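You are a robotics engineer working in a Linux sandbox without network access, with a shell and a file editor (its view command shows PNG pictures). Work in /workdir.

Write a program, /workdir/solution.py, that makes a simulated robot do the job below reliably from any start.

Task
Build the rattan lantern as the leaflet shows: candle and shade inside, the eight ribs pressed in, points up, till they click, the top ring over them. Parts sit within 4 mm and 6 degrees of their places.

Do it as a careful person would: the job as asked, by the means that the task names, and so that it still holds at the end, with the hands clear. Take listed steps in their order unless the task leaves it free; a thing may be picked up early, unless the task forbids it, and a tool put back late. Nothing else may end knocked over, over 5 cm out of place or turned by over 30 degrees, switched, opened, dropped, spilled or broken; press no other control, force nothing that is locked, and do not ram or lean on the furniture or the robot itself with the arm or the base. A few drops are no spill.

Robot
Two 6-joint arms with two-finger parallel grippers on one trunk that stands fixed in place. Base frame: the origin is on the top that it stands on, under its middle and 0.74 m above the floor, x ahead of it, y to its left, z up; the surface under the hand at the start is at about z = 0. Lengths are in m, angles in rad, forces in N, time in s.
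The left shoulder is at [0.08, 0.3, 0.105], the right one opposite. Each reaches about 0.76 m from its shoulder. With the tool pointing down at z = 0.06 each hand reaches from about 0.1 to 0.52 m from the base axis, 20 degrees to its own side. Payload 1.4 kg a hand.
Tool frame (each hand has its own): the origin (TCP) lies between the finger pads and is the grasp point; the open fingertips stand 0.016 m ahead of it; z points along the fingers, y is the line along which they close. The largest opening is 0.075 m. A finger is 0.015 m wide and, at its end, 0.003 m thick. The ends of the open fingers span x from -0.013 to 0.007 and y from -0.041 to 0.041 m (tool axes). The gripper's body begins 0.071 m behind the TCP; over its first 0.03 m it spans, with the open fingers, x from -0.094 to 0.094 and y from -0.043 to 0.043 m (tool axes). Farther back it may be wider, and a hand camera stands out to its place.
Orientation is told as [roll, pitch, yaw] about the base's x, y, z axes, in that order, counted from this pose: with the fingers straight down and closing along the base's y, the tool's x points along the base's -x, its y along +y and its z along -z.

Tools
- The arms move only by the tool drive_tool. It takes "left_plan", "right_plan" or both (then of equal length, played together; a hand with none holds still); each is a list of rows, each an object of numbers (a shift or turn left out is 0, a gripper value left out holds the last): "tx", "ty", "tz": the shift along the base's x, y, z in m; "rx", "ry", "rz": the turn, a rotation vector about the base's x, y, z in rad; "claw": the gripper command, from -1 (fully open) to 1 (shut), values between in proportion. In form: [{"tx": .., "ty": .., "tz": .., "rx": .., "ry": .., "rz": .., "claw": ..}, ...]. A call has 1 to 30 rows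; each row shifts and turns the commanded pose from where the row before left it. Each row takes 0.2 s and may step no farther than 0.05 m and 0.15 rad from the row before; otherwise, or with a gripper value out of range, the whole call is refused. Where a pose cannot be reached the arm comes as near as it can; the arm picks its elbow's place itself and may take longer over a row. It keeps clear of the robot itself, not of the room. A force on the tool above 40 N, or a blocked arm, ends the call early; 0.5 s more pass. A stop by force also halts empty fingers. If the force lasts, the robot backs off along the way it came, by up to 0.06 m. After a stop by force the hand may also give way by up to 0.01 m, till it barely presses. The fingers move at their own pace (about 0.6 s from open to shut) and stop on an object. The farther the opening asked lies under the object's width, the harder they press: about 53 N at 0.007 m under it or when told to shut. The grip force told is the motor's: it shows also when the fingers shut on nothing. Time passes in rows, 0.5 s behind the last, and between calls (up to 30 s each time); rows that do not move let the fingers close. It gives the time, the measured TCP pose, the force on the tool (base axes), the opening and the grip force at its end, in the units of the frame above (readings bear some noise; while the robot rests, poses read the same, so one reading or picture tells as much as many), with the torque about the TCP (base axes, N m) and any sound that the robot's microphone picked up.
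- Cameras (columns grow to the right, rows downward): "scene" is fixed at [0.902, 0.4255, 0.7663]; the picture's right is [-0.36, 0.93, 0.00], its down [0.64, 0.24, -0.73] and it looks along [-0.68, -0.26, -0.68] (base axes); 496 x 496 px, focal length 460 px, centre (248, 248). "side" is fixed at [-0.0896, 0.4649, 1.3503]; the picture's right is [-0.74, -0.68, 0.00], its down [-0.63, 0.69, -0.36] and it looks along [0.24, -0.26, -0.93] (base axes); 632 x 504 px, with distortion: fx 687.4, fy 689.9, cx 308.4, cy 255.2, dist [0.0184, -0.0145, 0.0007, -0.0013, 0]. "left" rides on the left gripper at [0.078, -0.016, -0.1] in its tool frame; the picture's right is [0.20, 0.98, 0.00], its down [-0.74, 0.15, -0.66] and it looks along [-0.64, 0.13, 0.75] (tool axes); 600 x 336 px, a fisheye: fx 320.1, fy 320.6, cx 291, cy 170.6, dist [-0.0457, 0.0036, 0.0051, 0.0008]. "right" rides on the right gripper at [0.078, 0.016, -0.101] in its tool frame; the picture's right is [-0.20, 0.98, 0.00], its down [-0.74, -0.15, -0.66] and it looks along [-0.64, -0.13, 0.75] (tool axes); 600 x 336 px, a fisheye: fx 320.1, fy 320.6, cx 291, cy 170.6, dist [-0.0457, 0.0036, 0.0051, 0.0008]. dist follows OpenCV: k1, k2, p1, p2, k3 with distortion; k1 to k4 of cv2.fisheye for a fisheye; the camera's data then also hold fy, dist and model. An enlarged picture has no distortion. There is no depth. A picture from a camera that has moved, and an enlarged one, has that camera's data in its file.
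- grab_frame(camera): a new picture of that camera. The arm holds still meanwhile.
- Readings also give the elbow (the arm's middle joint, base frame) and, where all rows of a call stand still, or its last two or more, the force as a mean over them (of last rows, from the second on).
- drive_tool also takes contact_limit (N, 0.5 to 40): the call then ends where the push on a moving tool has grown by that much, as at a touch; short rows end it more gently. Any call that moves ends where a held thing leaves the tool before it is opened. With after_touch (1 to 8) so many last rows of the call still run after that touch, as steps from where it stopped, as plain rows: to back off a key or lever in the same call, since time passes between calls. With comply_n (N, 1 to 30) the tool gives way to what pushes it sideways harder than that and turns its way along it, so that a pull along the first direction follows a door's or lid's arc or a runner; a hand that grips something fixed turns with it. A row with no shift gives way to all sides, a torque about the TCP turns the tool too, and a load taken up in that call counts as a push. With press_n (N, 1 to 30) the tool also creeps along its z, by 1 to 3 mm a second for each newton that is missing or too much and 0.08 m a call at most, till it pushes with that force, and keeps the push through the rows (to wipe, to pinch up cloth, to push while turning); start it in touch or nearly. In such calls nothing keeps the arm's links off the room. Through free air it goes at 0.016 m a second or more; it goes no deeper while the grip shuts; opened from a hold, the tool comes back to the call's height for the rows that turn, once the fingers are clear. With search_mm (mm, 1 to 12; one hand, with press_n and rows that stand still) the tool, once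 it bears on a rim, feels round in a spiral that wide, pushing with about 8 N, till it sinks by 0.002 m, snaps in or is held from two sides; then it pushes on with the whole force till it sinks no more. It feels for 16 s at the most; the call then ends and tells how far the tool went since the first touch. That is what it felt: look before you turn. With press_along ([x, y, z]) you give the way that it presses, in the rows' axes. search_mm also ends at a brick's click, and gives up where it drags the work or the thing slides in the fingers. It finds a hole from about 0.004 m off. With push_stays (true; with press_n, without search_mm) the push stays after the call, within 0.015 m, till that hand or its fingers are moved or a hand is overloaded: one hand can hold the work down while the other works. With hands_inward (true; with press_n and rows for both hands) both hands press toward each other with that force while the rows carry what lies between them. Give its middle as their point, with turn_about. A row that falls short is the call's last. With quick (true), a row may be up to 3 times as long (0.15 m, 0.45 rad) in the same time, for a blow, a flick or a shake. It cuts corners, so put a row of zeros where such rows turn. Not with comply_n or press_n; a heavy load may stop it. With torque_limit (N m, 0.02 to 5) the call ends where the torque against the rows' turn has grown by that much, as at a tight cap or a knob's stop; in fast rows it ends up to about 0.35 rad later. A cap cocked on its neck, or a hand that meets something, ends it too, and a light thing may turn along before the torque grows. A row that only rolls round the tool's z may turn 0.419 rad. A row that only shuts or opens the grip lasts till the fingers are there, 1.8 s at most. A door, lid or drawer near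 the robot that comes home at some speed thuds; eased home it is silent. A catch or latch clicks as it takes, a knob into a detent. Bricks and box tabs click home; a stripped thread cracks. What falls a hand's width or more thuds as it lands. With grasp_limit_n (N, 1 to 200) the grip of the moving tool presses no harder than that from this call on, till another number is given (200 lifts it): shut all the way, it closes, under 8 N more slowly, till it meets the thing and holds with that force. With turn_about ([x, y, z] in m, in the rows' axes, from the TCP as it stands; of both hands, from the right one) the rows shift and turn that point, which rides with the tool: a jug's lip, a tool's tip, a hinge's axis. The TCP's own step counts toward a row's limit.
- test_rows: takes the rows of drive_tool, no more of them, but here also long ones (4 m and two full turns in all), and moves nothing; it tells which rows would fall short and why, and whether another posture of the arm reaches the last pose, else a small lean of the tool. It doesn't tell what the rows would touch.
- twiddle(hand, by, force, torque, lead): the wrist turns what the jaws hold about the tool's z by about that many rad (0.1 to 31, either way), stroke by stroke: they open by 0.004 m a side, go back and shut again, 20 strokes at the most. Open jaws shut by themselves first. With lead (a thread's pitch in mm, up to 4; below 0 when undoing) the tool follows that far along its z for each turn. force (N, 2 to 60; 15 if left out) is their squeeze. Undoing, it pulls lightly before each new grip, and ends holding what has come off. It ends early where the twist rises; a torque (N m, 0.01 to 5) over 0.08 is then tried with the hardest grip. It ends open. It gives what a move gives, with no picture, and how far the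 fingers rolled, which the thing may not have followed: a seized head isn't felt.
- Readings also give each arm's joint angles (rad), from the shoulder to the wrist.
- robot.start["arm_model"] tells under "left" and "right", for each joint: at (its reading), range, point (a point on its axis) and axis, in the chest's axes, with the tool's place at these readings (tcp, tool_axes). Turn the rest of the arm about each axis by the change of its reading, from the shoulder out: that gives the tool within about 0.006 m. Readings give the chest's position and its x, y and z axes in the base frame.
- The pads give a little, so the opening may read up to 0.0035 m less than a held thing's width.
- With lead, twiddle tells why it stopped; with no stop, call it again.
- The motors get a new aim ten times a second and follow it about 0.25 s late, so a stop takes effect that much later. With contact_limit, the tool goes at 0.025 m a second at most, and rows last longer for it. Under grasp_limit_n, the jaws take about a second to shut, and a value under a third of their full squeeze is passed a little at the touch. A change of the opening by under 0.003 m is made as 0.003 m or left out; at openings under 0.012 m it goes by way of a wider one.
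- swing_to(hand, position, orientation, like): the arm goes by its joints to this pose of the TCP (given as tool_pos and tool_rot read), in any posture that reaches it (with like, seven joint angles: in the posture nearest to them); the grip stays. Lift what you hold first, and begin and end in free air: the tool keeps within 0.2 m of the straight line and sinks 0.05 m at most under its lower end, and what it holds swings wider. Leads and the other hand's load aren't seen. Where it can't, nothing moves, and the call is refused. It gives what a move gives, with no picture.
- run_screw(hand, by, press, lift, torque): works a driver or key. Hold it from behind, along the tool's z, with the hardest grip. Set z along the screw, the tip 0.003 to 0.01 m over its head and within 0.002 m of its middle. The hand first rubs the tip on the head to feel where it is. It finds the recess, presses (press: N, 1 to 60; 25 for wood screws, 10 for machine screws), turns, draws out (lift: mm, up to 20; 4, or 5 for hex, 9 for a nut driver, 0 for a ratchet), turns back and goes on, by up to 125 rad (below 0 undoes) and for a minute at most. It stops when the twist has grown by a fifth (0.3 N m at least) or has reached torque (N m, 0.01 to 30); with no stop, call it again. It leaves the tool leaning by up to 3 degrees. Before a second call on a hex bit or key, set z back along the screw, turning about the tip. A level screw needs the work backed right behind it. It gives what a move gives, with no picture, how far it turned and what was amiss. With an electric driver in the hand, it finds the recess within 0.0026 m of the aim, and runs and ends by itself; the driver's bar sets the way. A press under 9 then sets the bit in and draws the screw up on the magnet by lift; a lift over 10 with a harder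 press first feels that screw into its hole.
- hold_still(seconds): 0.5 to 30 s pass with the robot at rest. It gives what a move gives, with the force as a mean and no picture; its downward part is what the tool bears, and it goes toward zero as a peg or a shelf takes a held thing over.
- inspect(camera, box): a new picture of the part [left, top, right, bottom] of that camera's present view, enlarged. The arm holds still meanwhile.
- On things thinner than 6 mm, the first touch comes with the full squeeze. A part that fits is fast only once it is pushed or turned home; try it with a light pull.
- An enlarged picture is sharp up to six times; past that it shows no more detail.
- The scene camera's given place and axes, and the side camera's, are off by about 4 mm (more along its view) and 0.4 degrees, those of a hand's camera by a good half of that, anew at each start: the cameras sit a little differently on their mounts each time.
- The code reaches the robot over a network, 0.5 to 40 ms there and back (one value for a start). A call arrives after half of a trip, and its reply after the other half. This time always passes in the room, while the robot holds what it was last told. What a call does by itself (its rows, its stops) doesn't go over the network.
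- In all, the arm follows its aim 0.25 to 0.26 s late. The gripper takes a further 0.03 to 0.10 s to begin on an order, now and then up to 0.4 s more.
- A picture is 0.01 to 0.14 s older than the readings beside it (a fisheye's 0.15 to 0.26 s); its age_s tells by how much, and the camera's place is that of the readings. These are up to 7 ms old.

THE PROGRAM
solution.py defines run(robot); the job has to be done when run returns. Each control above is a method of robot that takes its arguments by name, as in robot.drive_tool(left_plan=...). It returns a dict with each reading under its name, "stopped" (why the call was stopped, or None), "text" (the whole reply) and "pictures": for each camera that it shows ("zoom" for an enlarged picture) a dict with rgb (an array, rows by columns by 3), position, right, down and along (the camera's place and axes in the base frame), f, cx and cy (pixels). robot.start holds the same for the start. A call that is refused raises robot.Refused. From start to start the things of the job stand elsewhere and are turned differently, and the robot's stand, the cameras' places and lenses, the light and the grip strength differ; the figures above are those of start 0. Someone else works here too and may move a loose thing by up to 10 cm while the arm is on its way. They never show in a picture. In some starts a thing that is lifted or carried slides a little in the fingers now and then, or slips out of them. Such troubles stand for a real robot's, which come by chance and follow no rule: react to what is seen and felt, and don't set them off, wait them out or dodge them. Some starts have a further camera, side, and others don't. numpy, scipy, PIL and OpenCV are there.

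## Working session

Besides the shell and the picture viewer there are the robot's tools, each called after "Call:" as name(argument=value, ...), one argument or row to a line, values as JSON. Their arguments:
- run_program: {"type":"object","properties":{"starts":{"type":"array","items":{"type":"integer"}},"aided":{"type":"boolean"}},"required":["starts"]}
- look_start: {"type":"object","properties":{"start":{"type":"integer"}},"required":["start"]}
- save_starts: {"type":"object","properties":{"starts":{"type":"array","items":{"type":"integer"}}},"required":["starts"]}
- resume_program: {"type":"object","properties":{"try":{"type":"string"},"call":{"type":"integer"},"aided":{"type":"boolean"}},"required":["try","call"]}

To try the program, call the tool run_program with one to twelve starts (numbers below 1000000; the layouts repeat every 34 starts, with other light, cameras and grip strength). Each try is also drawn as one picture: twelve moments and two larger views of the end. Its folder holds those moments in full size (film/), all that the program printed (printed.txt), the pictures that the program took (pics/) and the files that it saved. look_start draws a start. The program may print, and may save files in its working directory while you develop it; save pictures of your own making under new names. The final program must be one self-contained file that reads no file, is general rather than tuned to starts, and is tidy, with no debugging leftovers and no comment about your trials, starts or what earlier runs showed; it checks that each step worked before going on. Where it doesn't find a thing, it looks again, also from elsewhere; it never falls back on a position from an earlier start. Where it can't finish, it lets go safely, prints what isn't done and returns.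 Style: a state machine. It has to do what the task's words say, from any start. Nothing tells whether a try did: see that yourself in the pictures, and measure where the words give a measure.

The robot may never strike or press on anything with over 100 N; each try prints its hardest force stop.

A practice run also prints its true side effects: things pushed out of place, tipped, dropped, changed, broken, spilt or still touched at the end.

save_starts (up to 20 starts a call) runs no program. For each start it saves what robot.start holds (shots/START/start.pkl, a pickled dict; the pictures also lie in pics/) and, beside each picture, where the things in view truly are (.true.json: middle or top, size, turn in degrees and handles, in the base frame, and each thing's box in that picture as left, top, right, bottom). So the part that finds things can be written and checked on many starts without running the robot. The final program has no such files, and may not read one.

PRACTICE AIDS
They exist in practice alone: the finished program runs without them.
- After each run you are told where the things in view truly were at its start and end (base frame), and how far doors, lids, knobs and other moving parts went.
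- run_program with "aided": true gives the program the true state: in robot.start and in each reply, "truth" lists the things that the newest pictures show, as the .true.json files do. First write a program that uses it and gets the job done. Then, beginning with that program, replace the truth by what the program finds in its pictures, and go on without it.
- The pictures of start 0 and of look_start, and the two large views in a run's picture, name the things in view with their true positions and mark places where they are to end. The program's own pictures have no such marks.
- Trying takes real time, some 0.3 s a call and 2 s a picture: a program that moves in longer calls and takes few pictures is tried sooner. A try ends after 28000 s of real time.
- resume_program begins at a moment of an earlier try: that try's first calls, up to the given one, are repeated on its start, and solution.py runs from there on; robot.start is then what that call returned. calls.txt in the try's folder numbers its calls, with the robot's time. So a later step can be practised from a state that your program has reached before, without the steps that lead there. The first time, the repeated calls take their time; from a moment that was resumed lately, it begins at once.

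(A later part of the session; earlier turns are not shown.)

Call:
run_program(
  starts=[5100,5102,5104,5105,5107,5110,5113,5116,5120,5124,5131,5133],
)

```text
start 5100: the program ran to its end; ended at 1493 s after 1166 calls; force stops 0; side effects: none; picture: runs/042_start5100/film.png
truly, at the start (base frame, m): battery candle middle [0.251, 0.382, 0.047], turned -117.0 degrees; woven shade middle [0.229, 0.511, 0.062], turned 80.0 degrees; top ring middle [0.395, 0.345, 0.017], turned -90.0 degrees; cane rib middle [0.285, -0.04, 0.084], turned -90.0 degrees; cane rib middle [0.285, -0.095, 0.084], turned -90.0 degrees; cane rib middle [0.285, -0.15, 0.084], turned -90.0 degrees; cane rib middle [0.285, -0.205, 0.084], turned -90.0 degrees; cane rib middle [0.37, -0.04, 0.084], turned -90.0 degrees; cane rib middle [0.37, -0.095, 0.084], turned -90.0 degrees; cane rib middle [0.37, -0.15, 0.084], turned -90.0 degrees; cane rib middle [0.37, -0.205, 0.084], turned -90.0 degrees; lantern base middle [0.32, 0.15, 0.024], turned -90.0 degrees; lantern work board middle [0.34, 0.15, 0.018], turned -90.0 degrees; leaflet middle [0.626, 0.228, 0.133], turned -88.0 degrees; teal work t-shirt middle [0.466, 0.698, 0.046], its own corners (two of the hem, then the upper outer ends) [[0.509, 0.797, 0.002], [0.49, 0.765, 0.002], [0.426, 0.795, 0.031], [0.44, 0.794, 0.004]], the middle of its top edge [0.445, 0.64, 0.079], 12% lying open
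truly, at the end (base frame, m): battery candle middle [0.32, 0.15, 0.069], turned 162.0 degrees; woven shade middle [0.321, 0.15, 0.084], turned 9.0 degrees; top ring middle [0.395, 0.345, 0.017], turned -90.0 degrees; cane rib middle [0.377, 0.15, 0.092], turned -31.0 degrees; cane rib middle [0.36, 0.11, 0.092], turned -71.0 degrees; cane rib middle [0.319, 0.094, 0.092], turned -101.0 degrees; cane rib middle [0.044, 0.039, 0.006], turned -158.0 degrees; cane rib middle [0.263, 0.151, 0.092], turned -39.0 degrees; cane rib middle [0.28, 0.191, 0.092], turned -23.0 degrees; cane rib middle [0.361, 0.191, 0.092], turned -55.0 degrees; cane rib middle [0.32, 0.208, 0.092], turned -18.0 degrees; teal work t-shirt middle [0.466, 0.698, 0.046], its own corners (two of the hem, then the upper outer ends) [[0.509, 0.797, 0.002], [0.49, 0.765, 0.002], [0.426, 0.795, 0.031], [0.44, 0.794, 0.004]], the middle of its top edge [0.445, 0.64, 0.079], 12% lying open; lantern base middle [0.32, 0.151, 0.024], turned -90.0 degrees; leaflet middle [0.626, 0.228, 0.133], turned -88.0 degrees; lantern work board middle [0.34, 0.15, 0.018], turned -90.0 degrees
carry: the left arm stopped in row 6 (left hand): the held thing left the tool; the commanded pose is now the measured one
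carry: the right arm stopped in row 13 (right hand): the held thing left the tool; the commanded pose is now the measured one
grasp: a move is out of the right arm's reach
grasp: a move is out of the right arm's reach
grasp: a move is out of the right arm's reach
grasp: a move is out of the right arm's reach
choose: no arm can take the rib as it seems to lie
grasp: a move is out of the right arm's reach
grasp: a move is out of the right arm's reach
grasp: a move is out of the right arm's reach
grasp: a move is out of the right arm's reach
grasp: a move is out of the right arm's reach
grasp: a move is out of the right arm's reach
Not done: rib, ring

start 5102: the program ran to its end; ended at 803 s after 781 calls; force stops 0; side effects: none; picture: runs/042_start5102/film.png
truly, at the start (base frame, m): battery candle middle [0.202, 0.429, 0.047], turned 134.0 degrees; woven shade middle [0.31, 0.485, 0.062], turned -90.0 degrees; top ring middle [0.395, 0.345, 0.017], turned -90.0 degrees; cane rib middle [0.285, -0.04, 0.084], turned -90.0 degrees; cane rib middle [0.285, -0.095, 0.084], turned -90.0 degrees; cane rib middle [0.285, -0.15, 0.084], turned -90.0 degrees; cane rib middle [0.285, -0.205, 0.084], turned -90.0 degrees; cane rib middle [0.37, -0.04, 0.084], turned -90.0 degrees; cane rib middle [0.37, -0.095, 0.084], turned -90.0 degrees; cane rib middle [0.37, -0.15, 0.084], turned -90.0 degrees; cane rib middle [0.37, -0.205, 0.084], turned -90.0 degrees; lantern base middle [0.32, 0.15, 0.024], turned -90.0 degrees; lantern work board middle [0.34, 0.15, 0.018], turned -90.0 degrees; leaflet middle [0.631, 0.22, 0.133], turned -91.0 degrees; teal work t-shirt middle [0.466, 0.698, 0.046], its own corners (two of the hem, then the upper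 outer ends) [[0.509, 0.797, 0.002], [0.49, 0.765, 0.002], [0.426, 0.795, 0.031], [0.44, 0.794, 0.004]], the middle of its top edge [0.445, 0.64, 0.079], 12% lying open
truly, at the end (base frame, m): battery candle middle [0.321, 0.149, 0.069], turned 35.0 degrees; woven shade middle [0.321, 0.147, 0.084], turned -154.0 degrees; top ring middle [0.32, 0.149, 0.144], turned -134.0 degrees; cane rib middle [0.376, 0.15, 0.092], turned -30.0 degrees; cane rib middle [0.361, 0.109, 0.092], turned -70.0 degrees; cane rib middle [0.278, 0.188, 0.092], turned -4.0 degrees; cane rib middle [0.321, 0.092, 0.092], turned -64.0 degrees; cane rib middle [0.318, 0.206, 0.092], turned -12.0 degrees; cane rib middle [0.359, 0.19, 0.092], turned -53.0 degrees; cane rib middle [0.262, 0.147, 0.092], turned -39.0 degrees; cane rib middle [0.28, 0.108, 0.092], turned -77.0 degrees; lantern base middle [0.319, 0.149, 0.024], turned -89.0 degrees; lantern work board middle [0.34, 0.15, 0.018], turned -90.0 degrees; teal work t-shirt middle [0.466, 0.698, 0.046], its own corners (two of the hem, then the upper outer ends) [[0.509, 0.797, 0.002], [0.49, 0.765, 0.002], [0.426, 0.795, 0.031], [0.44, 0.794, 0.004]], the middle of its top edge [0.445, 0.64, 0.079], 12% lying open
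grasp: the rib is not in the fingers
All parts are in their places; 8 of 8 ribs were heard to click.

start 5104: the program ran to its end; ended at 823 s after 803 calls; force stops 0; side effects: none; picture: runs/042_start5104/film.png
truly, at the start (base frame, m): battery candle middle [0.223, 0.351, 0.047], turned 127.0 degrees; woven shade middle [0.23, 0.499, 0.062], turned 135.0 degrees; top ring middle [0.395, 0.345, 0.017], turned -90.0 degrees; cane rib middle [0.285, -0.04, 0.084], turned -90.0 degrees; cane rib middle [0.285, -0.095, 0.084], turned -90.0 degrees; cane rib middle [0.285, -0.15, 0.084], turned -90.0 degrees; cane rib middle [0.285, -0.205, 0.084], turned -90.0 degrees; cane rib middle [0.37, -0.04, 0.084], turned -90.0 degrees; cane rib middle [0.37, -0.095, 0.084], turned -90.0 degrees; cane rib middle [0.37, -0.15, 0.084], turned -90.0 degrees; cane rib middle [0.37, -0.205, 0.084], turned -90.0 degrees; lantern base middle [0.32, 0.15, 0.024], turned -90.0 degrees; leaflet middle [0.626, 0.242, 0.133], turned -86.0 degrees; lantern work board middle [0.34, 0.15, 0.018], turned -90.0 degrees; teal work t-shirt middle [0.466, 0.698, 0.046], its own corners (two of the hem, then the upper outer ends) [[0.509, 0.797, 0.002], [0.49, 0.765, 0.002], [0.426, 0.795, 0.031], [0.44, 0.794, 0.004]], the middle of its top edge [0.445, 0.64, 0.079], 12% lying open; small brown carton front bottom flap middle [0.141, 0.35, -0.219], turned to 0.0 degrees (shut 90.0, open 0.0)
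truly, at the end (base frame, m): battery candle middle [0.322, 0.151, 0.069], turned 37.0 degrees; woven shade middle [0.323, 0.15, 0.084], turned 57.0 degrees; top ring middle [0.32, 0.151, 0.144], turned -136.0 degrees; cane rib middle [0.361, 0.11, 0.092], turned -72.0 degrees; cane rib middle [0.264, 0.151, 0.092], turned -31.0 degrees; cane rib middle [0.321, 0.094, 0.092], turned -100.0 degrees; cane rib middle [0.281, 0.11, 0.092], turned -37.0 degrees; cane rib middle [0.378, 0.15, 0.092], turned -36.0 degrees; cane rib middle [0.321, 0.208, 0.092], turned -32.0 degrees; cane rib middle [0.362, 0.191, 0.092], turned -60.0 degrees; cane rib middle [0.281, 0.191, 0.092], turned -11.0 degrees; lantern base middle [0.321, 0.151, 0.024], turned -90.0 degrees; lantern work board middle [0.34, 0.15, 0.018], turned -90.0 degrees; teal work t-shirt middle [0.466, 0.698, 0.046], its own corners (two of the hem, then the upper outer ends) [[0.509, 0.797, 0.002], [0.49, 0.765, 0.002], [0.426, 0.795, 0.031], [0.44, 0.794, 0.004]], the middle of its top edge [0.445, 0.64, 0.079], 12% lying open; leaflet middle [0.626, 0.242, 0.133], turned -86.0 degrees
truly, parts that move: small brown carton front bottom flap turns from 90 (shut) to 0 (open) degrees: 0 at the start, 0 to 0 on the way, 0 at the end
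All parts are in their places; 8 of 8 ribs were heard to click.

start 5105: the program ran to its end; ended at 2169 s after 1641 calls; force stops 0; side effects: none; picture: runs/042_start5105/film.png
truly, at the start (base frame, m): battery candle middle [0.212, 0.418, 0.047], turned -60.0 degrees; woven shade middle [0.31, 0.485, 0.062], turned -90.0 degrees; top ring middle [0.395, 0.345, 0.017], turned -90.0 degrees; cane rib middle [0.285, -0.04, 0.084], turned -90.0 degrees; cane rib middle [0.285, -0.095, 0.084], turned -90.0 degrees; cane rib middle [0.285, -0.15, 0.084], turned -90.0 degrees; cane rib middle [0.285, -0.205, 0.084], turned -90.0 degrees; cane rib middle [0.37, -0.04, 0.084], turned -90.0 degrees; cane rib middle [0.37, -0.095, 0.084], turned -90.0 degrees; cane rib middle [0.37, -0.15, 0.084], turned -90.0 degrees; cane rib middle [0.37, -0.205, 0.084], turned -90.0 degrees; lantern base middle [0.32, 0.15, 0.024], turned -90.0 degrees; lantern work board middle [0.34, 0.15, 0.018], turned -90.0 degrees; leaflet middle [0.627, 0.208, 0.133], turned -91.0 degrees; teal work t-shirt middle [0.466, 0.698, 0.046], its own corners (two of the hem, then the upper outer ends) [[0.509, 0.797, 0.002], [0.49, 0.765, 0.002], [0.426, 0.795, 0.031], [0.44, 0.794, 0.004]], the middle of its top edge [0.445, 0.64, 0.079], 12% lying open
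truly, at the end (base frame, m): battery candle middle [0.32, 0.152, 0.069], turned -160.0 degrees; woven shade middle [0.322, 0.15, 0.084], turned -162.0 degrees; top ring middle [0.321, 0.15, 0.144], turned -136.0 degrees; cane rib middle [0.28, 0.111, 0.092], turned -95.0 degrees; cane rib middle [0.281, 0.191, 0.092], turned -21.0 degrees; cane rib middle [0.32, 0.094, 0.092], turned -35.0 degrees; cane rib middle [0.264, 0.151, 0.092], turned -25.0 degrees; cane rib middle [0.378, 0.15, 0.092], turned -37.0 degrees; cane rib middle [0.36, 0.11, 0.092], turned -77.0 degrees; cane rib middle [0.361, 0.19, 0.092], turned -51.0 degrees; cane rib middle [0.321, 0.208, 0.092], turned -9.0 degrees; lantern base middle [0.321, 0.151, 0.024], turned -91.0 degrees; lantern work board middle [0.34, 0.15, 0.018], turned -90.0 degrees; teal work t-shirt middle [0.466, 0.698, 0.046], its own corners (two of the hem, then the upper outer ends) [[0.509, 0.797, 0.002], [0.49, 0.765, 0.002], [0.426, 0.795, 0.031], [0.44, 0.794, 0.004]], the middle of its top edge [0.445, 0.64, 0.079], 12% lying open
grasp: the right arm stopped in row 8 (right hand): the held thing left the tool; the commanded pose is now the measured one
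carry: the left arm stopped in row 10 (left hand): the held thing left the tool; the commanded pose is now the measured one
survey: no loose rib is in sight
survey: a move is out of the right arm's reach
approach: the rib is not where it was seen
survey: no loose rib is in sight
approach: the rib is not where it was seen
grasp: the ring is not where it was seen
All parts are in their places; 8 of 8 ribs were heard to click.

start 5107: the program ran to its end; ended at 753 s after 734 calls; force stops 0; side effects: none; picture: runs/042_start5107/film.png
truly, at the start (base frame, m): battery candle middle [0.275, 0.301, 0.047], turned -179.0 degrees; woven shade middle [0.248, 0.534, 0.062], turned 172.0 degrees; top ring middle [0.395, 0.345, 0.017], turned -90.0 degrees; cane rib middle [0.285, -0.04, 0.084], turned -90.0 degrees; cane rib middle [0.285, -0.095, 0.084], turned -90.0 degrees; cane rib middle [0.285, -0.15, 0.084], turned -90.0 degrees; cane rib middle [0.285, -0.205, 0.084], turned -90.0 degrees; cane rib middle [0.37, -0.04, 0.084], turned -90.0 degrees; cane rib middle [0.37, -0.095, 0.084], turned -90.0 degrees; cane rib middle [0.37, -0.15, 0.084], turned -90.0 degrees; cane rib middle [0.37, -0.205, 0.084], turned -90.0 degrees; lantern base middle [0.32, 0.15, 0.024], turned -90.0 degrees; lantern work board middle [0.34, 0.15, 0.018], turned -90.0 degrees; leaflet middle [0.617, 0.166, 0.133], turned -93.0 degrees; teal work t-shirt middle [0.466, 0.698, 0.046], its own corners (two of the hem, then the upper outer ends) [[0.509, 0.797, 0.002], [0.49, 0.765, 0.002], [0.426, 0.795, 0.031], [0.44, 0.794, 0.004]], the middle of its top edge [0.445, 0.64, 0.079], 12% lying open
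truly, at the end (base frame, m): battery candle middle [0.321, 0.149, 0.069], turned 131.0 degrees; woven shade middle [0.322, 0.149, 0.084], turned 86.0 degrees; top ring middle [0.321, 0.149, 0.144], turned -135.0 degrees; cane rib middle [0.377, 0.149, 0.092], turned -30.0 degrees; cane rib middle [0.361, 0.109, 0.092], turned -71.0 degrees; cane rib middle [0.263, 0.149, 0.092], turned -30.0 degrees; cane rib middle [0.28, 0.109, 0.092], turned -50.0 degrees; cane rib middle [0.28, 0.189, 0.092], turned -32.0 degrees; cane rib middle [0.361, 0.189, 0.092], turned -52.0 degrees; cane rib middle [0.32, 0.092, 0.092], turned -91.0 degrees; cane rib middle [0.32, 0.206, 0.092], turned -14.0 degrees; lantern base middle [0.32, 0.149, 0.024], turned -90.0 degrees; lantern work board middle [0.34, 0.15, 0.018], turned -90.0 degrees; teal work t-shirt middle [0.466, 0.698, 0.046], its own corners (two of the hem, then the upper outer ends) [[0.509, 0.797, 0.002], [0.49, 0.765, 0.002], [0.426, 0.795, 0.031], [0.44, 0.794, 0.004]], the middle of its top edge [0.445, 0.64, 0.079], 12% lying open
All parts are in their places; 8 of 8 ribs were heard to click.

start 5110: the program ran to its end; ended at 796 s after 767 calls; force stops 0; side effects: none; picture: runs/042_start5110/film.png
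truly, at the start (base frame, m): battery candle middle [0.364, 0.501, 0.047], turned 145.0 degrees; woven shade middle [0.215, 0.464, 0.062], turned -81.0 degrees; top ring middle [0.393, 0.373, 0.017], turned 86.0 degrees; cane rib middle [0.285, -0.04, 0.084], turned -90.0 degrees; cane rib middle [0.285, -0.095, 0.084], turned -90.0 degrees; cane rib middle [0.285, -0.15, 0.084], turned -90.0 degrees; cane rib middle [0.285, -0.205, 0.084], turned -90.0 degrees; cane rib middle [0.37, -0.04, 0.084], turned -90.0 degrees; cane rib middle [0.37, -0.095, 0.084], turned -90.0 degrees; cane rib middle [0.37, -0.15, 0.084], turned -90.0 degrees; cane rib middle [0.37, -0.205, 0.084], turned -90.0 degrees; lantern base middle [0.32, 0.15, 0.024], turned -90.0 degrees; leaflet middle [0.605, 0.198, 0.133], turned -89.0 degrees; lantern work board middle [0.34, 0.15, 0.018], turned -90.0 degrees; teal work t-shirt middle [0.466, 0.698, 0.046], its own corners (two of the hem, then the upper outer ends) [[0.509, 0.797, 0.002], [0.49, 0.765, 0.002], [0.426, 0.795, 0.031], [0.44, 0.794, 0.004]], the middle of its top edge [0.445, 0.64, 0.079], 12% lying open; tape gun board middle [0.275, -0.05, -0.216], turned -90.0 degrees
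truly, at the end (base frame, m): battery candle middle [0.322, 0.15, 0.069], turned 74.0 degrees; woven shade middle [0.321, 0.152, 0.084], turned -173.0 degrees; top ring middle [0.322, 0.151, 0.144], turned 45.0 degrees; cane rib middle [0.361, 0.11, 0.092], turned -72.0 degrees; cane rib middle [0.264, 0.151, 0.092], turned -31.0 degrees; cane rib middle [0.321, 0.093, 0.092], turned -100.0 degrees; cane rib middle [0.281, 0.11, 0.092], turned -40.0 degrees; cane rib middle [0.378, 0.15, 0.092], turned -42.0 degrees; cane rib middle [0.362, 0.19, 0.092], turned -55.0 degrees; cane rib middle [0.282, 0.191, 0.092], turned -22.0 degrees; cane rib middle [0.322, 0.207, 0.092], turned -18.0 degrees; lantern base middle [0.321, 0.15, 0.024], turned -91.0 degrees; lantern work board middle [0.34, 0.15, 0.018], turned -90.0 degrees; teal work t-shirt middle [0.466, 0.698, 0.046], its own corners (two of the hem, then the upper outer ends) [[0.509, 0.797, 0.002], [0.49, 0.765, 0.002], [0.426, 0.795, 0.031], [0.44, 0.794, 0.004]], the middle of its top edge [0.445, 0.64, 0.079], 12% lying open
All parts are in their places; 8 of 8 ribs were heard to click.

start 5113: the program ran to its end; ended at 978 s after 851 calls; force stops 0; side effects: none; picture: runs/042_start5113/film.png
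truly, at the start (base frame, m): battery candle middle [0.266, 0.292, 0.047], turned 61.0 degrees; woven shade middle [0.253, 0.538, 0.062], turned 14.0 degrees; top ring middle [0.395, 0.345, 0.017], turned -90.0 degrees; cane rib middle [0.285, -0.04, 0.084], turned -90.0 degrees; cane rib middle [0.285, -0.095, 0.084], turned -90.0 degrees; cane rib middle [0.285, -0.15, 0.084], turned -90.0 degrees; cane rib middle [0.285, -0.205, 0.084], turned -90.0 degrees; cane rib middle [0.37, -0.04, 0.084], turned -90.0 degrees; cane rib middle [0.37, -0.095, 0.084], turned -90.0 degrees; cane rib middle [0.37, -0.15, 0.084], turned -90.0 degrees; cane rib middle [0.37, -0.205, 0.084], turned -90.0 degrees; lantern base middle [0.32, 0.15, 0.024], turned -90.0 degrees; lantern work board middle [0.34, 0.15, 0.018], turned -90.0 degrees; leaflet middle [0.614, 0.178, 0.133], turned -91.0 degrees; teal work t-shirt middle [0.466, 0.698, 0.046], its own corners (two of the hem, then the upper outer ends) [[0.509, 0.797, 0.002], [0.49, 0.765, 0.002], [0.426, 0.795, 0.031], [0.44, 0.794, 0.004]], the middle of its top edge [0.445, 0.64, 0.079], 12% lying open
truly, at the end (base frame, m): battery candle middle [0.321, 0.149, 0.069], turned 11.0 degrees; woven shade middle [0.319, 0.151, 0.084], turned -64.0 degrees; top ring middle [0.321, 0.15, 0.144], turned -134.0 degrees; cane rib middle [0.361, 0.11, 0.092], turned -72.0 degrees; cane rib middle [0.263, 0.148, 0.092], turned -29.0 degrees; cane rib middle [0.321, 0.092, 0.092], turned -101.0 degrees; cane rib middle [0.281, 0.108, 0.092], turned -40.0 degrees; cane rib middle [0.377, 0.15, 0.092], turned -37.0 degrees; cane rib middle [0.36, 0.19, 0.092], turned -71.0 degrees; cane rib middle [0.319, 0.206, 0.092], turned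 -19.0 degrees; cane rib middle [0.279, 0.189, 0.092], turned -6.0 degrees; lantern base middle [0.32, 0.149, 0.024], turned -89.0 degrees; lantern work board middle [0.34, 0.15, 0.018], turned -90.0 degrees; teal work t-shirt middle [0.466, 0.698, 0.046], its own corners (two of the hem, then the upper outer ends) [[0.509, 0.797, 0.002], [0.49, 0.765, 0.002], [0.426, 0.795, 0.031], [0.44, 0.794, 0.004]], the middle of its top edge [0.445, 0.64, 0.079], 12% lying open
All parts are in their places; 8 of 8 ribs were heard to click.

start 5116: the program ran to its end; ended at 744 s after 710 calls; force stops 0; side effects: none; picture: runs/042_start5116/film.png
truly, at the start (base frame, m): battery candle middle [0.199, 0.408, 0.047], turned -151.0 degrees; woven shade middle [0.309, 0.513, 0.062], turned 165.0 degrees; top ring middle [0.349, 0.341, 0.017], turned 4.0 degrees; cane rib middle [0.285, -0.04, 0.084], turned -90.0 degrees; cane rib middle [0.285, -0.095, 0.084], turned -90.0 degrees; cane rib middle [0.285, -0.15, 0.084], turned -90.0 degrees; cane rib middle [0.285, -0.205, 0.084], turned -90.0 degrees; cane rib middle [0.37, -0.04, 0.084], turned -90.0 degrees; cane rib middle [0.37, -0.095, 0.084], turned -90.0 degrees; cane rib middle [0.37, -0.15, 0.084], turned -90.0 degrees; cane rib middle [0.37, -0.205, 0.084], turned -90.0 degrees; lantern base middle [0.32, 0.15, 0.024], turned -90.0 degrees; lantern work board middle [0.34, 0.15, 0.018], turned -90.0 degrees; leaflet middle [0.599, 0.147, 0.133], turned -89.0 degrees; teal work t-shirt middle [0.466, 0.698, 0.046], its own corners (two of the hem, then the upper outer ends) [[0.509, 0.797, 0.002], [0.49, 0.765, 0.002], [0.426, 0.795, 0.031], [0.44, 0.794, 0.004]], the middle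 of its top edge [0.445, 0.64, 0.079], 12% lying open; tape gun board middle [0.275, -0.05, -0.216], turned -90.0 degrees
truly, at the end (base frame, m): battery candle middle [0.322, 0.149, 0.069], turned 110.0 degrees; woven shade middle [0.322, 0.15, 0.084], turned 106.0 degrees; top ring middle [0.321, 0.15, 0.144], turned -44.0 degrees; cane rib middle [0.378, 0.15, 0.092], turned -31.0 degrees; cane rib middle [0.362, 0.11, 0.092], turned -70.0 degrees; cane rib middle [0.36, 0.19, 0.092], turned -59.0 degrees; cane rib middle [0.322, 0.092, 0.092], turned -66.0 degrees; cane rib middle [0.28, 0.189, 0.092], turned -42.0 degrees; cane rib middle [0.319, 0.206, 0.092], turned -13.0 degrees; cane rib middle [0.264, 0.148, 0.092], turned -29.0 degrees; cane rib middle [0.281, 0.108, 0.092], turned -59.0 degrees; lantern base middle [0.321, 0.149, 0.024], turned -89.0 degrees; lantern work board middle [0.34, 0.15, 0.018], turned -90.0 degrees; teal work t-shirt middle [0.466, 0.698, 0.046], its own corners (two of the hem, then the upper outer ends) [[0.509, 0.797, 0.002], [0.49, 0.765, 0.002], [0.426, 0.795, 0.031], [0.44, 0.794, 0.004]], the middle of its top edge [0.445, 0.64, 0.079], 12% lying open
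All parts are in their places; 8 of 8 ribs were heard to click.

start 5120: the program ran to its end; ended at 791 s after 770 calls; force stops 0; side effects: none; picture: runs/042_start5120/film.png
truly, at the start (base frame, m): battery candle middle [0.216, 0.38, 0.047], turned 0.0 degrees; woven shade middle [0.262, 0.509, 0.062], turned 27.0 degrees; top ring middle [0.395, 0.345, 0.017], turned -90.0 degrees; cane rib middle [0.285, -0.04, 0.084], turned -90.0 degrees; cane rib middle [0.285, -0.095, 0.084], turned -90.0 degrees; cane rib middle [0.285, -0.15, 0.084], turned -90.0 degrees; cane rib middle [0.285, -0.205, 0.084], turned -90.0 degrees; cane rib middle [0.37, -0.04, 0.084], turned -90.0 degrees; cane rib middle [0.37, -0.095, 0.084], turned -90.0 degrees; cane rib middle [0.37, -0.15, 0.084], turned -90.0 degrees; cane rib middle [0.37, -0.205, 0.084], turned -90.0 degrees; lantern base middle [0.32, 0.15, 0.024], turned -90.0 degrees; leaflet middle [0.616, 0.245, 0.133], turned -90.0 degrees; lantern work board middle [0.34, 0.15, 0.018], turned -90.0 degrees; teal work t-shirt middle [0.466, 0.698, 0.046], its own corners (two of the hem, then the upper outer ends) [[0.509, 0.797, 0.002], [0.49, 0.765, 0.002], [0.426, 0.795, 0.031], [0.44, 0.794, 0.004]], the middle of its top edge [0.445, 0.64, 0.079], 12% lying open
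truly, at the end (base frame, m): battery candle middle [0.323, 0.15, 0.069], turned -90.0 degrees; woven shade middle [0.323, 0.15, 0.084], turned -71.0 degrees; top ring middle [0.322, 0.151, 0.144], turned -135.0 degrees; cane rib middle [0.362, 0.11, 0.092], turned -71.0 degrees; cane rib middle [0.264, 0.15, 0.092], turned -31.0 degrees; cane rib middle [0.281, 0.11, 0.092], turned -55.0 degrees; cane rib middle [0.322, 0.093, 0.092], turned -1.0 degrees; cane rib middle [0.378, 0.151, 0.092], turned -38.0 degrees; cane rib middle [0.281, 0.191, 0.092], turned -21.0 degrees; cane rib middle [0.362, 0.191, 0.092], turned -59.0 degrees; cane rib middle [0.321, 0.207, 0.092], turned -19.0 degrees; lantern base middle [0.321, 0.15, 0.024], turned -90.0 degrees; lantern work board middle [0.34, 0.15, 0.018], turned -90.0 degrees; teal work t-shirt middle [0.466, 0.698, 0.046], its own corners (two of the hem, then the upper outer ends) [[0.509, 0.797, 0.002], [0.49, 0.765, 0.002], [0.426, 0.795, 0.031], [0.44, 0.794, 0.004]], the middle of its top edge [0.445, 0.64, 0.079], 12% lying open; leaflet middle [0.616, 0.245, 0.133], turned -90.0 degrees
All parts are in their places; 8 of 8 ribs were heard to click.

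start 5124: the program ran to its end; ended at 782 s after 764 calls; force stops 0; side effects: none; picture: runs/042_start5124/film.png
truly, at the start (base frame, m): battery candle middle [0.242, 0.373, 0.047], turned -61.0 degrees; woven shade middle [0.303, 0.509, 0.062], turned 8.0 degrees; top ring middle [0.395, 0.345, 0.017], turned -90.0 degrees; cane rib middle [0.285, -0.04, 0.084], turned -90.0 degrees; cane rib middle [0.285, -0.095, 0.084], turned -90.0 degrees; cane rib middle [0.285, -0.15, 0.084], turned -90.0 degrees; cane rib middle [0.285, -0.205, 0.084], turned -90.0 degrees; cane rib middle [0.37, -0.04, 0.084], turned -90.0 degrees; cane rib middle [0.37, -0.095, 0.084], turned -90.0 degrees; cane rib middle [0.37, -0.15, 0.084], turned -90.0 degrees; cane rib middle [0.37, -0.205, 0.084], turned -90.0 degrees; lantern base middle [0.32, 0.15, 0.024], turned -90.0 degrees; leaflet middle [0.611, 0.203, 0.133], turned -87.0 degrees; lantern work board middle [0.34, 0.15, 0.018], turned -90.0 degrees; teal work t-shirt middle [0.466, 0.698, 0.046], its own corners (two of the hem, then the upper outer ends) [[0.509, 0.797, 0.002], [0.49, 0.765, 0.002], [0.426, 0.795, 0.031], [0.44, 0.794, 0.004]], the middle of its top edge [0.445, 0.64, 0.079], 12% lying open
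truly, at the end (base frame, m): battery candle middle [0.321, 0.149, 0.069], turned -140.0 degrees; woven shade middle [0.321, 0.148, 0.084], turned -62.0 degrees; top ring middle [0.32, 0.15, 0.144], turned -134.0 degrees; cane rib middle [0.377, 0.15, 0.092], turned -30.0 degrees; cane rib middle [0.361, 0.11, 0.092], turned -70.0 degrees; cane rib middle [0.263, 0.148, 0.092], turned -29.0 degrees; cane rib middle [0.28, 0.108, 0.092], turned -51.0 degrees; cane rib middle [0.279, 0.189, 0.092], turned -31.0 degrees; cane rib middle [0.359, 0.19, 0.092], turned -60.0 degrees; cane rib middle [0.321, 0.092, 0.092], turned -98.0 degrees; cane rib middle [0.319, 0.206, 0.092], turned -10.0 degrees; lantern base middle [0.32, 0.149, 0.024], turned -89.0 degrees; lantern work board middle [0.34, 0.15, 0.018], turned -90.0 degrees; teal work t-shirt middle [0.466, 0.698, 0.046], its own corners (two of the hem, then the upper outer ends) [[0.509, 0.797, 0.002], [0.49, 0.765, 0.002], [0.426, 0.795, 0.031], [0.44, 0.794, 0.004]], the middle of its top edge [0.445, 0.64, 0.079], 12% lying open
All parts are in their places; 8 of 8 ribs were heard to click.

start 5131: the program ran to its end; ended at 739 s after 728 calls; force stops 0; side effects: none; picture: runs/042_start5131/film.png
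truly, at the start (base frame, m): battery candle middle [0.225, 0.347, 0.047], turned -136.0 degrees; woven shade middle [0.27, 0.504, 0.062], turned 17.0 degrees; top ring middle [0.412, 0.334, 0.017], turned -90.0 degrees; cane rib middle [0.285, -0.04, 0.084], turned -90.0 degrees; cane rib middle [0.285, -0.095, 0.084], turned -90.0 degrees; cane rib middle [0.285, -0.15, 0.084], turned -90.0 degrees; cane rib middle [0.285, -0.205, 0.084], turned -90.0 degrees; cane rib middle [0.37, -0.04, 0.084], turned -90.0 degrees; cane rib middle [0.37, -0.095, 0.084], turned -90.0 degrees; cane rib middle [0.37, -0.15, 0.084], turned -90.0 degrees; cane rib middle [0.37, -0.205, 0.084], turned -90.0 degrees; lantern base middle [0.32, 0.15, 0.024], turned -90.0 degrees; lantern work board middle [0.34, 0.15, 0.018], turned -90.0 degrees; leaflet middle [0.62, 0.1, 0.133], turned -87.0 degrees; teal work t-shirt middle [0.466, 0.698, 0.046], its own corners (two of the hem, then the upper outer ends) [[0.509, 0.797, 0.002], [0.49, 0.765, 0.002], [0.426, 0.795, 0.031], [0.44, 0.794, 0.004]], the middle of its top edge [0.445, 0.64, 0.079], 12% lying open
truly, at the end (base frame, m): battery candle middle [0.322, 0.15, 0.069], turned 145.0 degrees; woven shade middle [0.323, 0.15, 0.084], turned -53.0 degrees; top ring middle [0.321, 0.15, 0.144], turned -134.0 degrees; cane rib middle [0.378, 0.15, 0.092], turned -31.0 degrees; cane rib middle [0.264, 0.149, 0.092], turned -30.0 degrees; cane rib middle [0.322, 0.093, 0.092], turned -102.0 degrees; cane rib middle [0.281, 0.109, 0.092], turned -40.0 degrees; cane rib middle [0.362, 0.11, 0.092], turned -78.0 degrees; cane rib middle [0.281, 0.189, 0.092], turned -20.0 degrees; cane rib middle [0.361, 0.19, 0.092], turned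 -57.0 degrees; cane rib middle [0.321, 0.207, 0.092], turned -18.0 degrees; lantern base middle [0.321, 0.15, 0.024], turned -89.0 degrees; lantern work board middle [0.34, 0.15, 0.018], turned -90.0 degrees; teal work t-shirt middle [0.466, 0.698, 0.046], its own corners (two of the hem, then the upper outer ends) [[0.509, 0.797, 0.002], [0.49, 0.765, 0.002], [0.426, 0.795, 0.031], [0.44, 0.794, 0.004]], the middle of its top edge [0.445, 0.64, 0.079], 12% lying open
All parts are in their places; 8 of 8 ribs were heard to click.

start 5133: the program ran to its end; ended at 848 s after 777 calls; force stops 0; side effects: none; picture: runs/042_start5133/film.png
truly, at the start (base frame, m): battery candle middle [0.255, 0.366, 0.047], turned -115.0 degrees; woven shade middle [0.274, 0.506, 0.062], turned -147.0 degrees; top ring middle [0.395, 0.345, 0.017], turned -90.0 degrees; cane rib middle [0.285, -0.04, 0.084], turned -90.0 degrees; cane rib middle [0.285, -0.095, 0.084], turned -90.0 degrees; cane rib middle [0.285, -0.15, 0.084], turned -90.0 degrees; cane rib middle [0.285, -0.205, 0.084], turned -90.0 degrees; cane rib middle [0.37, -0.04, 0.084], turned -90.0 degrees; cane rib middle [0.37, -0.095, 0.084], turned -90.0 degrees; cane rib middle [0.37, -0.15, 0.084], turned -90.0 degrees; cane rib middle [0.37, -0.205, 0.084], turned -90.0 degrees; lantern base middle [0.32, 0.15, 0.024], turned -90.0 degrees; leaflet middle [0.606, 0.233, 0.133], turned -92.0 degrees; lantern work board middle [0.34, 0.15, 0.018], turned -90.0 degrees; teal work t-shirt middle [0.466, 0.698, 0.046], its own corners (two of the hem, then the upper outer ends) [[0.509, 0.797, 0.002], [0.49, 0.765, 0.002], [0.426, 0.795, 0.031], [0.44, 0.794, 0.004]], the middle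 of its top edge [0.445, 0.64, 0.079], 12% lying open
truly, at the end (base frame, m): battery candle middle [0.321, 0.149, 0.069], turned 175.0 degrees; woven shade middle [0.321, 0.148, 0.084], turned 150.0 degrees; top ring middle [0.32, 0.148, 0.144], turned -135.0 degrees; cane rib middle [0.36, 0.109, 0.092], turned -70.0 degrees; cane rib middle [0.263, 0.148, 0.092], turned -29.0 degrees; cane rib middle [0.32, 0.092, 0.092], turned -90.0 degrees; cane rib middle [0.28, 0.108, 0.092], turned -49.0 degrees; cane rib middle [0.377, 0.149, 0.092], turned -125.0 degrees; cane rib middle [0.36, 0.189, 0.092], turned -59.0 degrees; cane rib middle [0.279, 0.189, 0.092], turned -5.0 degrees; cane rib middle [0.319, 0.206, 0.092], turned -10.0 degrees; lantern base middle [0.32, 0.149, 0.024], turned -90.0 degrees; lantern work board middle [0.34, 0.15, 0.018], turned -90.0 degrees; teal work t-shirt middle [0.466, 0.698, 0.046], its own corners (two of the hem, then the upper outer ends) [[0.509, 0.797, 0.002], [0.49, 0.765, 0.002], [0.426, 0.795, 0.031], [0.44, 0.794, 0.004]], the middle of its top edge [0.445, 0.64, 0.079], 12% lying open; leaflet middle [0.606, 0.233, 0.133], turned -92.0 degrees
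carry: the left arm stopped in row 7 (left hand): the held thing left the tool; the commanded pose is now the measured one
All parts are in their places; 8 of 8 ribs were heard to click.
```

```bash
cd /workdir && cp solution.py /tmp/solution_042.py && cat src/c_arm.py && cat dev/hook.py
```

```text
# ---------------------------------------------------------------- arm model

class Linkage:
    """An arm's plain geometry, for many poses at once: a turntable, three hinges in a plane,
    a wrist that swings out of that plane, and a roll."""

    STRAIGHT = np.array([0, 0, 0, 0, np.pi / 2, 0])
    STIFFNESS = np.array([340, 340, 480, 14, 14, 14])

    def __init__(self, chain):
        tool, P, A = chain.walk(self.STRAIGHT)
        self.limits = chain.limits
        self.signs = np.sign(A[range(6), [2, 1, 1, 1, 0, 2]])
        self.foot = P[0] * [1, 1, 0]
        wrist = np.array([P[5, 0], P[5, 1], P[4, 2]])
        self.tool = Pose(tool.p - wrist)
        links = np.diff([self.foot, P[1], P[2], P[3], wrist], axis=0)
        self.links = links[:, 2] + 1j * links[:, 0]

    def forward(self, q):
        """The hand's pose, and the places of shoulder, elbow, forearm's end and wrist."""
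        a = (q - self.STRAIGHT) * self.signs
        pitch = np.cumsum(a[..., :4] * [0, 1, 1, 1], -1)
        plane = np.cumsum(self.links * np.exp(1j * pitch), -1)[..., None]
        joints = self.foot + plane.real * UP + plane.imag * heading(a[..., :1])
        R = (about(UP, a[..., 0]) @ about(LEFT, pitch[..., 3]) @ about(AHEAD, a[..., 4])
             @ about(UP, a[..., 5]))
        return Pose(joints[..., 3, :], R) @ self.tool, joints

    def inverse(self, hand):
        """The angles for a hand's pose, and the room that is left to the joints' ends."""
        wrist = (hand @ self.tool.inverse).p - self.foot
        azimuth = bearing(wrist)
        R = about(-UP, azimuth) @ hand.R
        pitch = np.arctan2(R[..., 0, 2], R[..., 2, 2])
        post, upper, fore, last = self.links
        span = wrist[..., 2] + 1j * norm(wrist[..., :2], axis=-1) - post - last * np.exp(1j * pitch)
        cosine = (abs(span) ** 2 - abs(upper) ** 2 - abs(fore) ** 2) / (2 * abs(upper * fore))
        bend = np.arccos(np.clip(cosine, -1, 1))
        elbow = bend - np.angle(fore / upper)
        shoulder = np.angle(span / (upper + fore * np.exp(1j * elbow)))
        a = [azimuth, shoulder, elbow, wrap(pitch - shoulder - elbow),
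             -np.arcsin(np.clip(R[..., 1, 2], -1, 1)), np.arctan2(R[..., 1, 0], R[..., 1, 1])]
        q = self.STRAIGHT + np.stack(a, -1) * self.signs
        room = np.minimum(q - self.limits[:, 0], self.limits[:, 1] - q).min(-1)
        return q, np.minimum(room, bend - 0.35)

    def yielding(self, q):
        """How far the joints give way for each newton with which the hand pushes down."""
        up, down = (self.forward(q[..., None, :] + nudge * np.eye(6))[0] for nudge in (0.01, -0.01))
        return (up.p - down.p)[..., 2] / 0.02 / self.STIFFNESS


class Chain:
    """One arm's kinematics: as the motors read it, and as the pictures show it to be.

    The errors are, per joint, a small shift and turn of its axis, a zero offset, a gain
    and a sag under gravity, and last the shift and turn of the camera on its mount.
    """

    MASSES = (1.3, 1.0, 0.4, 0.9)
    SPREAD = np.r_[[0.012, 0.012, 0.008], [0.007] * 3, ([0.0015] * 3 + [0.005] * 3) * 5,
                   [0.02, 0.02, 0.02, 0.04, 0.04, 0.04], [0.008] * 6,
                   [0.0, 0.002, 0.002, 0.005, 0.005, 0.005], [0.002] * 3, [0.005] * 3]
    PLAY = np.array([0.0004] * 3 + [0.0015] * 3)

    def __init__(self, start, side):
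        model, chest = start["arm_model"][side], np.array(start["chest position"])
        self.used = [i for i, (low, high) in enumerate(model["range"]) if high > low]
        self.rest = np.array(model["at"])[self.used]
        self.limits = np.array(model["range"])[self.used]
        self.points = np.array(model["point"])[self.used] + chest
        self.axes = unit(np.array(model["axis"])[self.used])
        self.tool = Pose(model["tcp"] + chest, squared_up(np.transpose(model["tool_axes"])))
        self.given_mount = self.tool.inverse @ camera_pose(start["pictures"][side])
        self.errors = np.zeros(len(self.SPREAD))
        self.doubt = np.diag(self.SPREAD ** 2)
        self.sightings = []

    def walk(self, q, shifts=None):
        """Tool pose, joint points and joint axes at these angles."""
        R, t = np.eye(3), np.zeros(3)
        points, axes = np.empty((6, 3)), np.empty((6, 3))
        for i in range(6):
            point = self.points[i]
            if shifts is not None:
                bent = R @ turn(shifts[i, 3:])
                t, R = t + R @ (point + shifts[i, :3]) - bent @ point, bent
            points[i], axes[i] = R @ point + t, R @ self.axes[i]
            R = R @ turn(self.axes[i] * (q[i] - self.rest[i]))
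            t = points[i] - R @ point
        return Pose(t, R) @ self.tool, points, axes

    def read(self, q):
        return self.walk(q)[0]

    def gravity(self, q):
        tool, P, A = self.walk(q)
        middles = np.array([(P[1] + P[2]) / 2, (P[2] + P[3]) / 2, P[4], tool.p - 0.12 * tool.z])
        weights = 9.81 * np.array(self.MASSES) * (np.arange(6)[:, None] <= [1, 2, 3, 5])
        lever = ((middles[None] - P[:, None]) * weights[..., None]).sum(1)
        return A[:, 1] * lever[:, 0] - A[:, 0] * lever[:, 1]

    def bent(self, q):
        e = self.errors
        return self.walk(q + e[36:42] + e[42:48] * (q - self.rest) + e[48:54] * self.gravity(q),
                         e[:36].reshape(6, 6))

    def hand(self, q):
        return self.bent(q)[0]

    @property
    def mount(self):
        return self.given_mount.nudged(self.errors[54:])

    def camera(self, q):
        """The camera's pose, and how its shift and turn depend on the errors."""
        hand, P, A = self.bent(q)
        eye = hand @ self.mount
        J = np.zeros((6, len(self.errors)))
        for i in range(6):
            link = self.link_axes(q, i)
            J[:3, 6 * i:6 * i + 3] = J[3:, 6 * i + 3:6 * i + 6] = link
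            J[:3, 6 * i + 3:6 * i + 6] = -skew(eye.p - P[i]) @ link
        J[:, 36:42] = np.vstack([np.cross(A, eye.p - P).T, A.T])
        J[:, 42:48] = J[:, 36:42] * (q - self.rest)
        J[:, 48:54] = J[:, 36:42] * self.gravity(q)
        J[:3, 54:57] = J[3:, 57:60] = hand.R
        return eye, J

    def link_axes(self, q, joint):
        R = np.eye(3)
        for i in range(joint):
            R = R @ turn(self.axes[i] * (q[i] - self.rest[i]))
        return R

    def camera_doubt(self, q):
        eye, J = self.camera(q)
        return eye, J @ self.doubt @ J.T + np.diag(self.PLAY ** 2)

    def learn(self, q, eye, firmness):
        """Take in that at angles q the camera was seen at this pose, with this information."""
        play = np.diag(self.PLAY ** 2)
        self.sightings.append((q, eye, firmness @ np.linalg.inv(np.eye(6) + play @ firmness)))
        self.fit_errors()

    def fit_errors(self):
        s = self.SPREAD
        for _ in range(2):
            H, b = np.eye(len(s)), np.zeros(len(s))
            for angles, seen, weight in self.sightings:
                expected, J = self.camera(angles)
                H += (J * s).T @ weight @ (J * s)
                b += (J * s).T @ weight @ (expected.gap(seen) + J @ self.errors)
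            inverse = np.linalg.inv(H)
            self.errors = s * (inverse @ b)
        self.doubt = inverse * np.outer(s, s)

    def pull_on(self, landmark):
        """How firmly the sightings hold the landmark that they rest on, and whither they pull it."""
        firmness = pull = coupling = 0
        for angles, seen, weight in self.sightings:
            expected, J = self.camera(angles)
            lever = carrier(landmark.p, seen.p)
            firmness += lever.T @ weight @ lever
            pull += lever.T @ weight @ seen.gap(expected)
            coupling += J.T @ weight @ lever
        return firmness - coupling.T @ self.doubt @ coupling, pull

    def follow(self, motion):
        """Move the sightings along with their landmark."""
        self.sightings = [(angles, motion @ seen, weight) for angles, seen, weight in self.sightings]
        self.fit_errors()

    def solve(self, goal, q, true=True, margin=0.0):
        """Angles near q that bring the hand to the goal, or None."""
        scale = np.array([1, 1, 1, 0.25, 0.25, 0.25])
        low, high = self.limits[:, 0] + margin, self.limits[:, 1] - margin
        for _ in range(25):
            hand, P, A = self.bent(q) if true else self.walk(q)
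            miss = hand.gap(goal) * scale
            if np.abs(miss).max() < 1e-5:
                return q
            J = np.vstack([np.cross(A, hand.p - P).T, A.T]) * scale[:, None]
            step = np.linalg.solve(J.T @ J + 2e-5 * np.eye(6), J.T @ miss)
            moved = np.clip(q + step * min(1, 0.6 / np.abs(step).max()), low, high)
            if np.abs(moved - q).max() < 1e-5:
                break
            q = moved
        return None



# ================= dev hooks
import pickle,sys,types,time,os,traceback
_T0=time.time(); _LOG=open('log.txt','w'); _N=[0]; _TAG=['']; _OPT=dict(STOP=None,NOSIDE=False,RESUME=None,VIEWS=False)
exec(open('/workdir/dev/opt.py').read())
def L(*a): print(f'[{time.time()-_T0:4.0f} c{_N[0]}]',*a,file=_LOG,flush=True)
def mm(x): return np.round(np.asarray(x)*1e3,1).tolist()
class Counting:
    def __init__(s,robot): s.r=robot; s.start=robot.start; s.Refused=robot.Refused
    def __getattr__(s,k):
        f=getattr(s.r,k)
        def g(**kw):
            _N[0]+=1; r=f(**kw)
            if k!='drive_tool' and r.get('heard'): L('   !! x',r.get('heard'),k)
            if k=='test_rows' and 'fall short' in r['text']: L('   !! t short',r['text'][:250])
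            if k=='drive_tool':
                sd='left' if 'left_plan' in kw else 'right'; s.last=r
                if r.get('heard') or r['stopped'] or 'out of reach' in r['text']: L('   !!',sd,r.get('heard'),r['stopped'],r[sd+'_force'],r['text'][r['text'].find('_elbow'):][:900] if r['stopped'] or 'out of reach' in r['text'] else '')
            return r
        return g
def _mod():
    m=sys.modules.setdefault('<run_path>',types.ModuleType('<run_path>')); m.__dict__.update({k:v for k,v in globals().items() if isinstance(v,(type,types.FunctionType))})
class _P(pickle.Pickler):
    def persistent_id(s,o): return o.name if isinstance(o,Kind) else None
class _U(pickle.Unpickler):
    def persistent_load(s,n): return globals()[n.upper()]
def _keep(job,name):
    _mod(); r=job.rig.robot; job.rig.robot=None
    _P(open(f'st_{_N[0]}_{name}.pkl','wb')).dump((job,_N[0],name)); job.rig.robot=r
_K=[0]
def _draw(fit,k):
    v=fit.views[k]; im=v.rgb.copy()
    for t in fit.traces():
        if t.index==k:
            for u in t.uv: cv2.circle(im,tuple(int(a) for a in np.round(u*8)),10,(0,255,255),-1,cv2.LINE_AA,3)
    cv2.putText(im,f'{v.name} {fit.seen[k]:.0f}/{fit.expected[k]}',(3,im.shape[0]-8),0,.7,(255,255,0),2)
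    return im
_fi=Fit.__init__
def _fit(s,views,shape,pose,doubt,*a,**k):
    _fi(s,views,shape,pose,doubt,*a,**k); _K[0]+=1; nm=shape.__name__.replace('_shape','')
    if not doubt.any(): d=carried=views[0].pose.gap(s.poses()[1]); txt=f'eye {mm(norm(d[:3]))} {mm(norm(d[3:]))}'
    else: txt=f'at {mm(s.pose.p)} d {mm(s.pose.p-pose.p)} tilt {np.round(np.degrees(s.pose.z[:2]),1).tolist()} sd {mm(np.sqrt(s.doubt.diagonal()[:4]))}'
    L(f'   f{_K[0]} {nm} {s.support:.2f}',' '.join(f'{v.name[:2]}{int(a)}/{int(b)}' for v,a,b in zip(views,s.seen,s.expected) if b or len(views)<5),txt)
    if len(views)<=5:
        for k in range(len(views)): cv2.imwrite(f'f{_K[0]:03d}_{nm}_{k}.jpg',_draw(s,k)[...,::-1],[1,80])
Fit.__init__=_fit
def _wrap(cls,name,before=None,after=None):
    f=getattr(cls,name)
    def g(s,*a,**k):
        if before: before(s,*a,**k)
        r=f(s,*a,**k)
        if after: after(s,r,*a,**k)
        return r
    g.__name__=name; setattr(cls,name,g)
class _Stop(BaseException): pass
def _state(name):
    def b(s):
        L('STATE',name,s.plan.part.kind.name+' '+s.plan.arm.side+f' w{mm(s.plan.arm.width)}' if s.plan and name!='choose' else '')
        if name in('choose','survey','carry','align','insert'): _keep(s,name)
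        if _OPT['STOP'] and _OPT['STOP'](s,name): raise _Stop()
    return b
for _n in 'begin calibrate survey choose approach grasp carry align insert press release check lay_aside recover finish give_up'.split(): _wrap(Job,_n,_state(_n))
_wrap(Job,'choose',None,lambda s,r: s.plan and r==s.approach and L(f'  plan c{s.plan.cost:.1f} {s.plan.arm.side} part {mm(s.plan.part.pose.p)} lean {180-np.degrees(s.plan.grip.tilt):.0f} lift {s.plan.lift} goal {mm(s.plan.goal.p-s.world.base.p)} seat {s.plan.seat is not None} q',np.degrees(s.plan.arm.linkage.inverse(s.plan.goal@s.plan.grip)[0]).round().tolist()))
def _rel(job,v): return mm(v@about(UP,bearing(job.plan.goal.p-job.plan.arm.foot)))
_wrap(Job,'miss',None,lambda s,r,stop,sure: L('  miss rtz',_rel(s,s.plan.part.pose.p-s.plan.goal.p-stop),'turn',round(np.degrees(r[1]),1)))
_JOB=[None]
def _mv(s,r,*goals,**k):
    j=_JOB[0]; ex=f' part rtz {_rel(j,(s.hand@j.held).p-j.plan.goal.p)}' if j.held is not None and k.get('touching') else ''
    L(f'   mv {s.side[0]} err',mm(s.hand.p-goals[-1].p),'lag',mm(s.lag),'F',s.rig.robot.last[s.side+'_force'],ex)
_wrap(Arm,'move',None,_mv)
_wrap(Arm,'travel',None,lambda s,r,goal,*a,**k: L(f'   tr {s.side[0]} {r} to',mm(goal.p),'err',mm(s.hand.p-goal.p)))
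_wrap(Volume,'candidates',None,lambda s,r,*a,**k: L('   cand',s.kind.name,[(round(float(m),2),np.round(p.p*1e3).astype(int).tolist(),round(np.degrees(p.tilt))) for m,p in r[:11 if s.kind is RIB else 4]]))
def _sv(s,views,parts):
    if _OPT['VIEWS'] and len(views)>2:
        import copy; _mod(); vs=[copy.copy(v) for v in views]
        for v in vs: v.log=None; v.__dict__.pop('clear',None)
        _P(open(f'views_{_N[0]}.pkl','wb')).dump((vs,s.world))
        if _OPT['VIEWS']=='stop': raise _Stop()
_wrap(Sight,'confirm',_sv)
_wrap(Sight,'refind',None,lambda s,r,arm,part,first=False: L('  refind',first,mm(r)))
_print=print
def print(*a,**k):
    _print(*a,**k)
    if 'file' not in k: L('PRINT',*a)
def run(robot):
    robot=Counting(robot)
    if _OPT['NOSIDE']: robot.start['pictures'].pop('side',None)
    if _OPT['RESUME']:
        _mod(); job,_N[0],name=_U(open(_OPT['RESUME'],'rb')).load(); job.rig.robot=robot
    else: job,name=Job(robot),'begin'
    _JOB[0]=job
    try: job.run(getattr(job,name))
    except _Stop: print('stopped')
    except Exception: print(traceback.format_exc()[-900:])
    print(f'{time.time()-_T0:.0f} s, {_N[0]} calls')

_wrap(Sight,'settle_base',lambda s: L('base before',mm(s.world.base.p),np.degrees(bearing(s.world.base.R[:,0])).round(2),mm(np.sqrt(s.base_doubt.diagonal()))),lambda s,r: L('base after',mm(s.world.base.p),np.degrees(bearing(s.world.base.R[:,0])).round(2)))
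_run0=run
def run(robot):
    _run0(robot); import resource; L('RSS',resource.getrusage(0).ru_maxrss//1024)
_rt=Kind.rightness
def _rightness(s,fit):
    r=_rt(s,fit)
    if s.mark and fit.pose.tilt>1: L(f'   rightness {r:.2f} own {fit.boldness(s.mark):.2f}')
    return r
Kind.rightness=_rightness
_wrap(Job,'slip_off_edge',None,lambda s,r,h: L('  edge err',mm(s.plan.arm.hand.p-r.p),mm(s.plan.arm.width)))
_wrap(Sight,'follow_base',None,lambda s,r,v: L('  base now',mm(s.world.base.p)))
```

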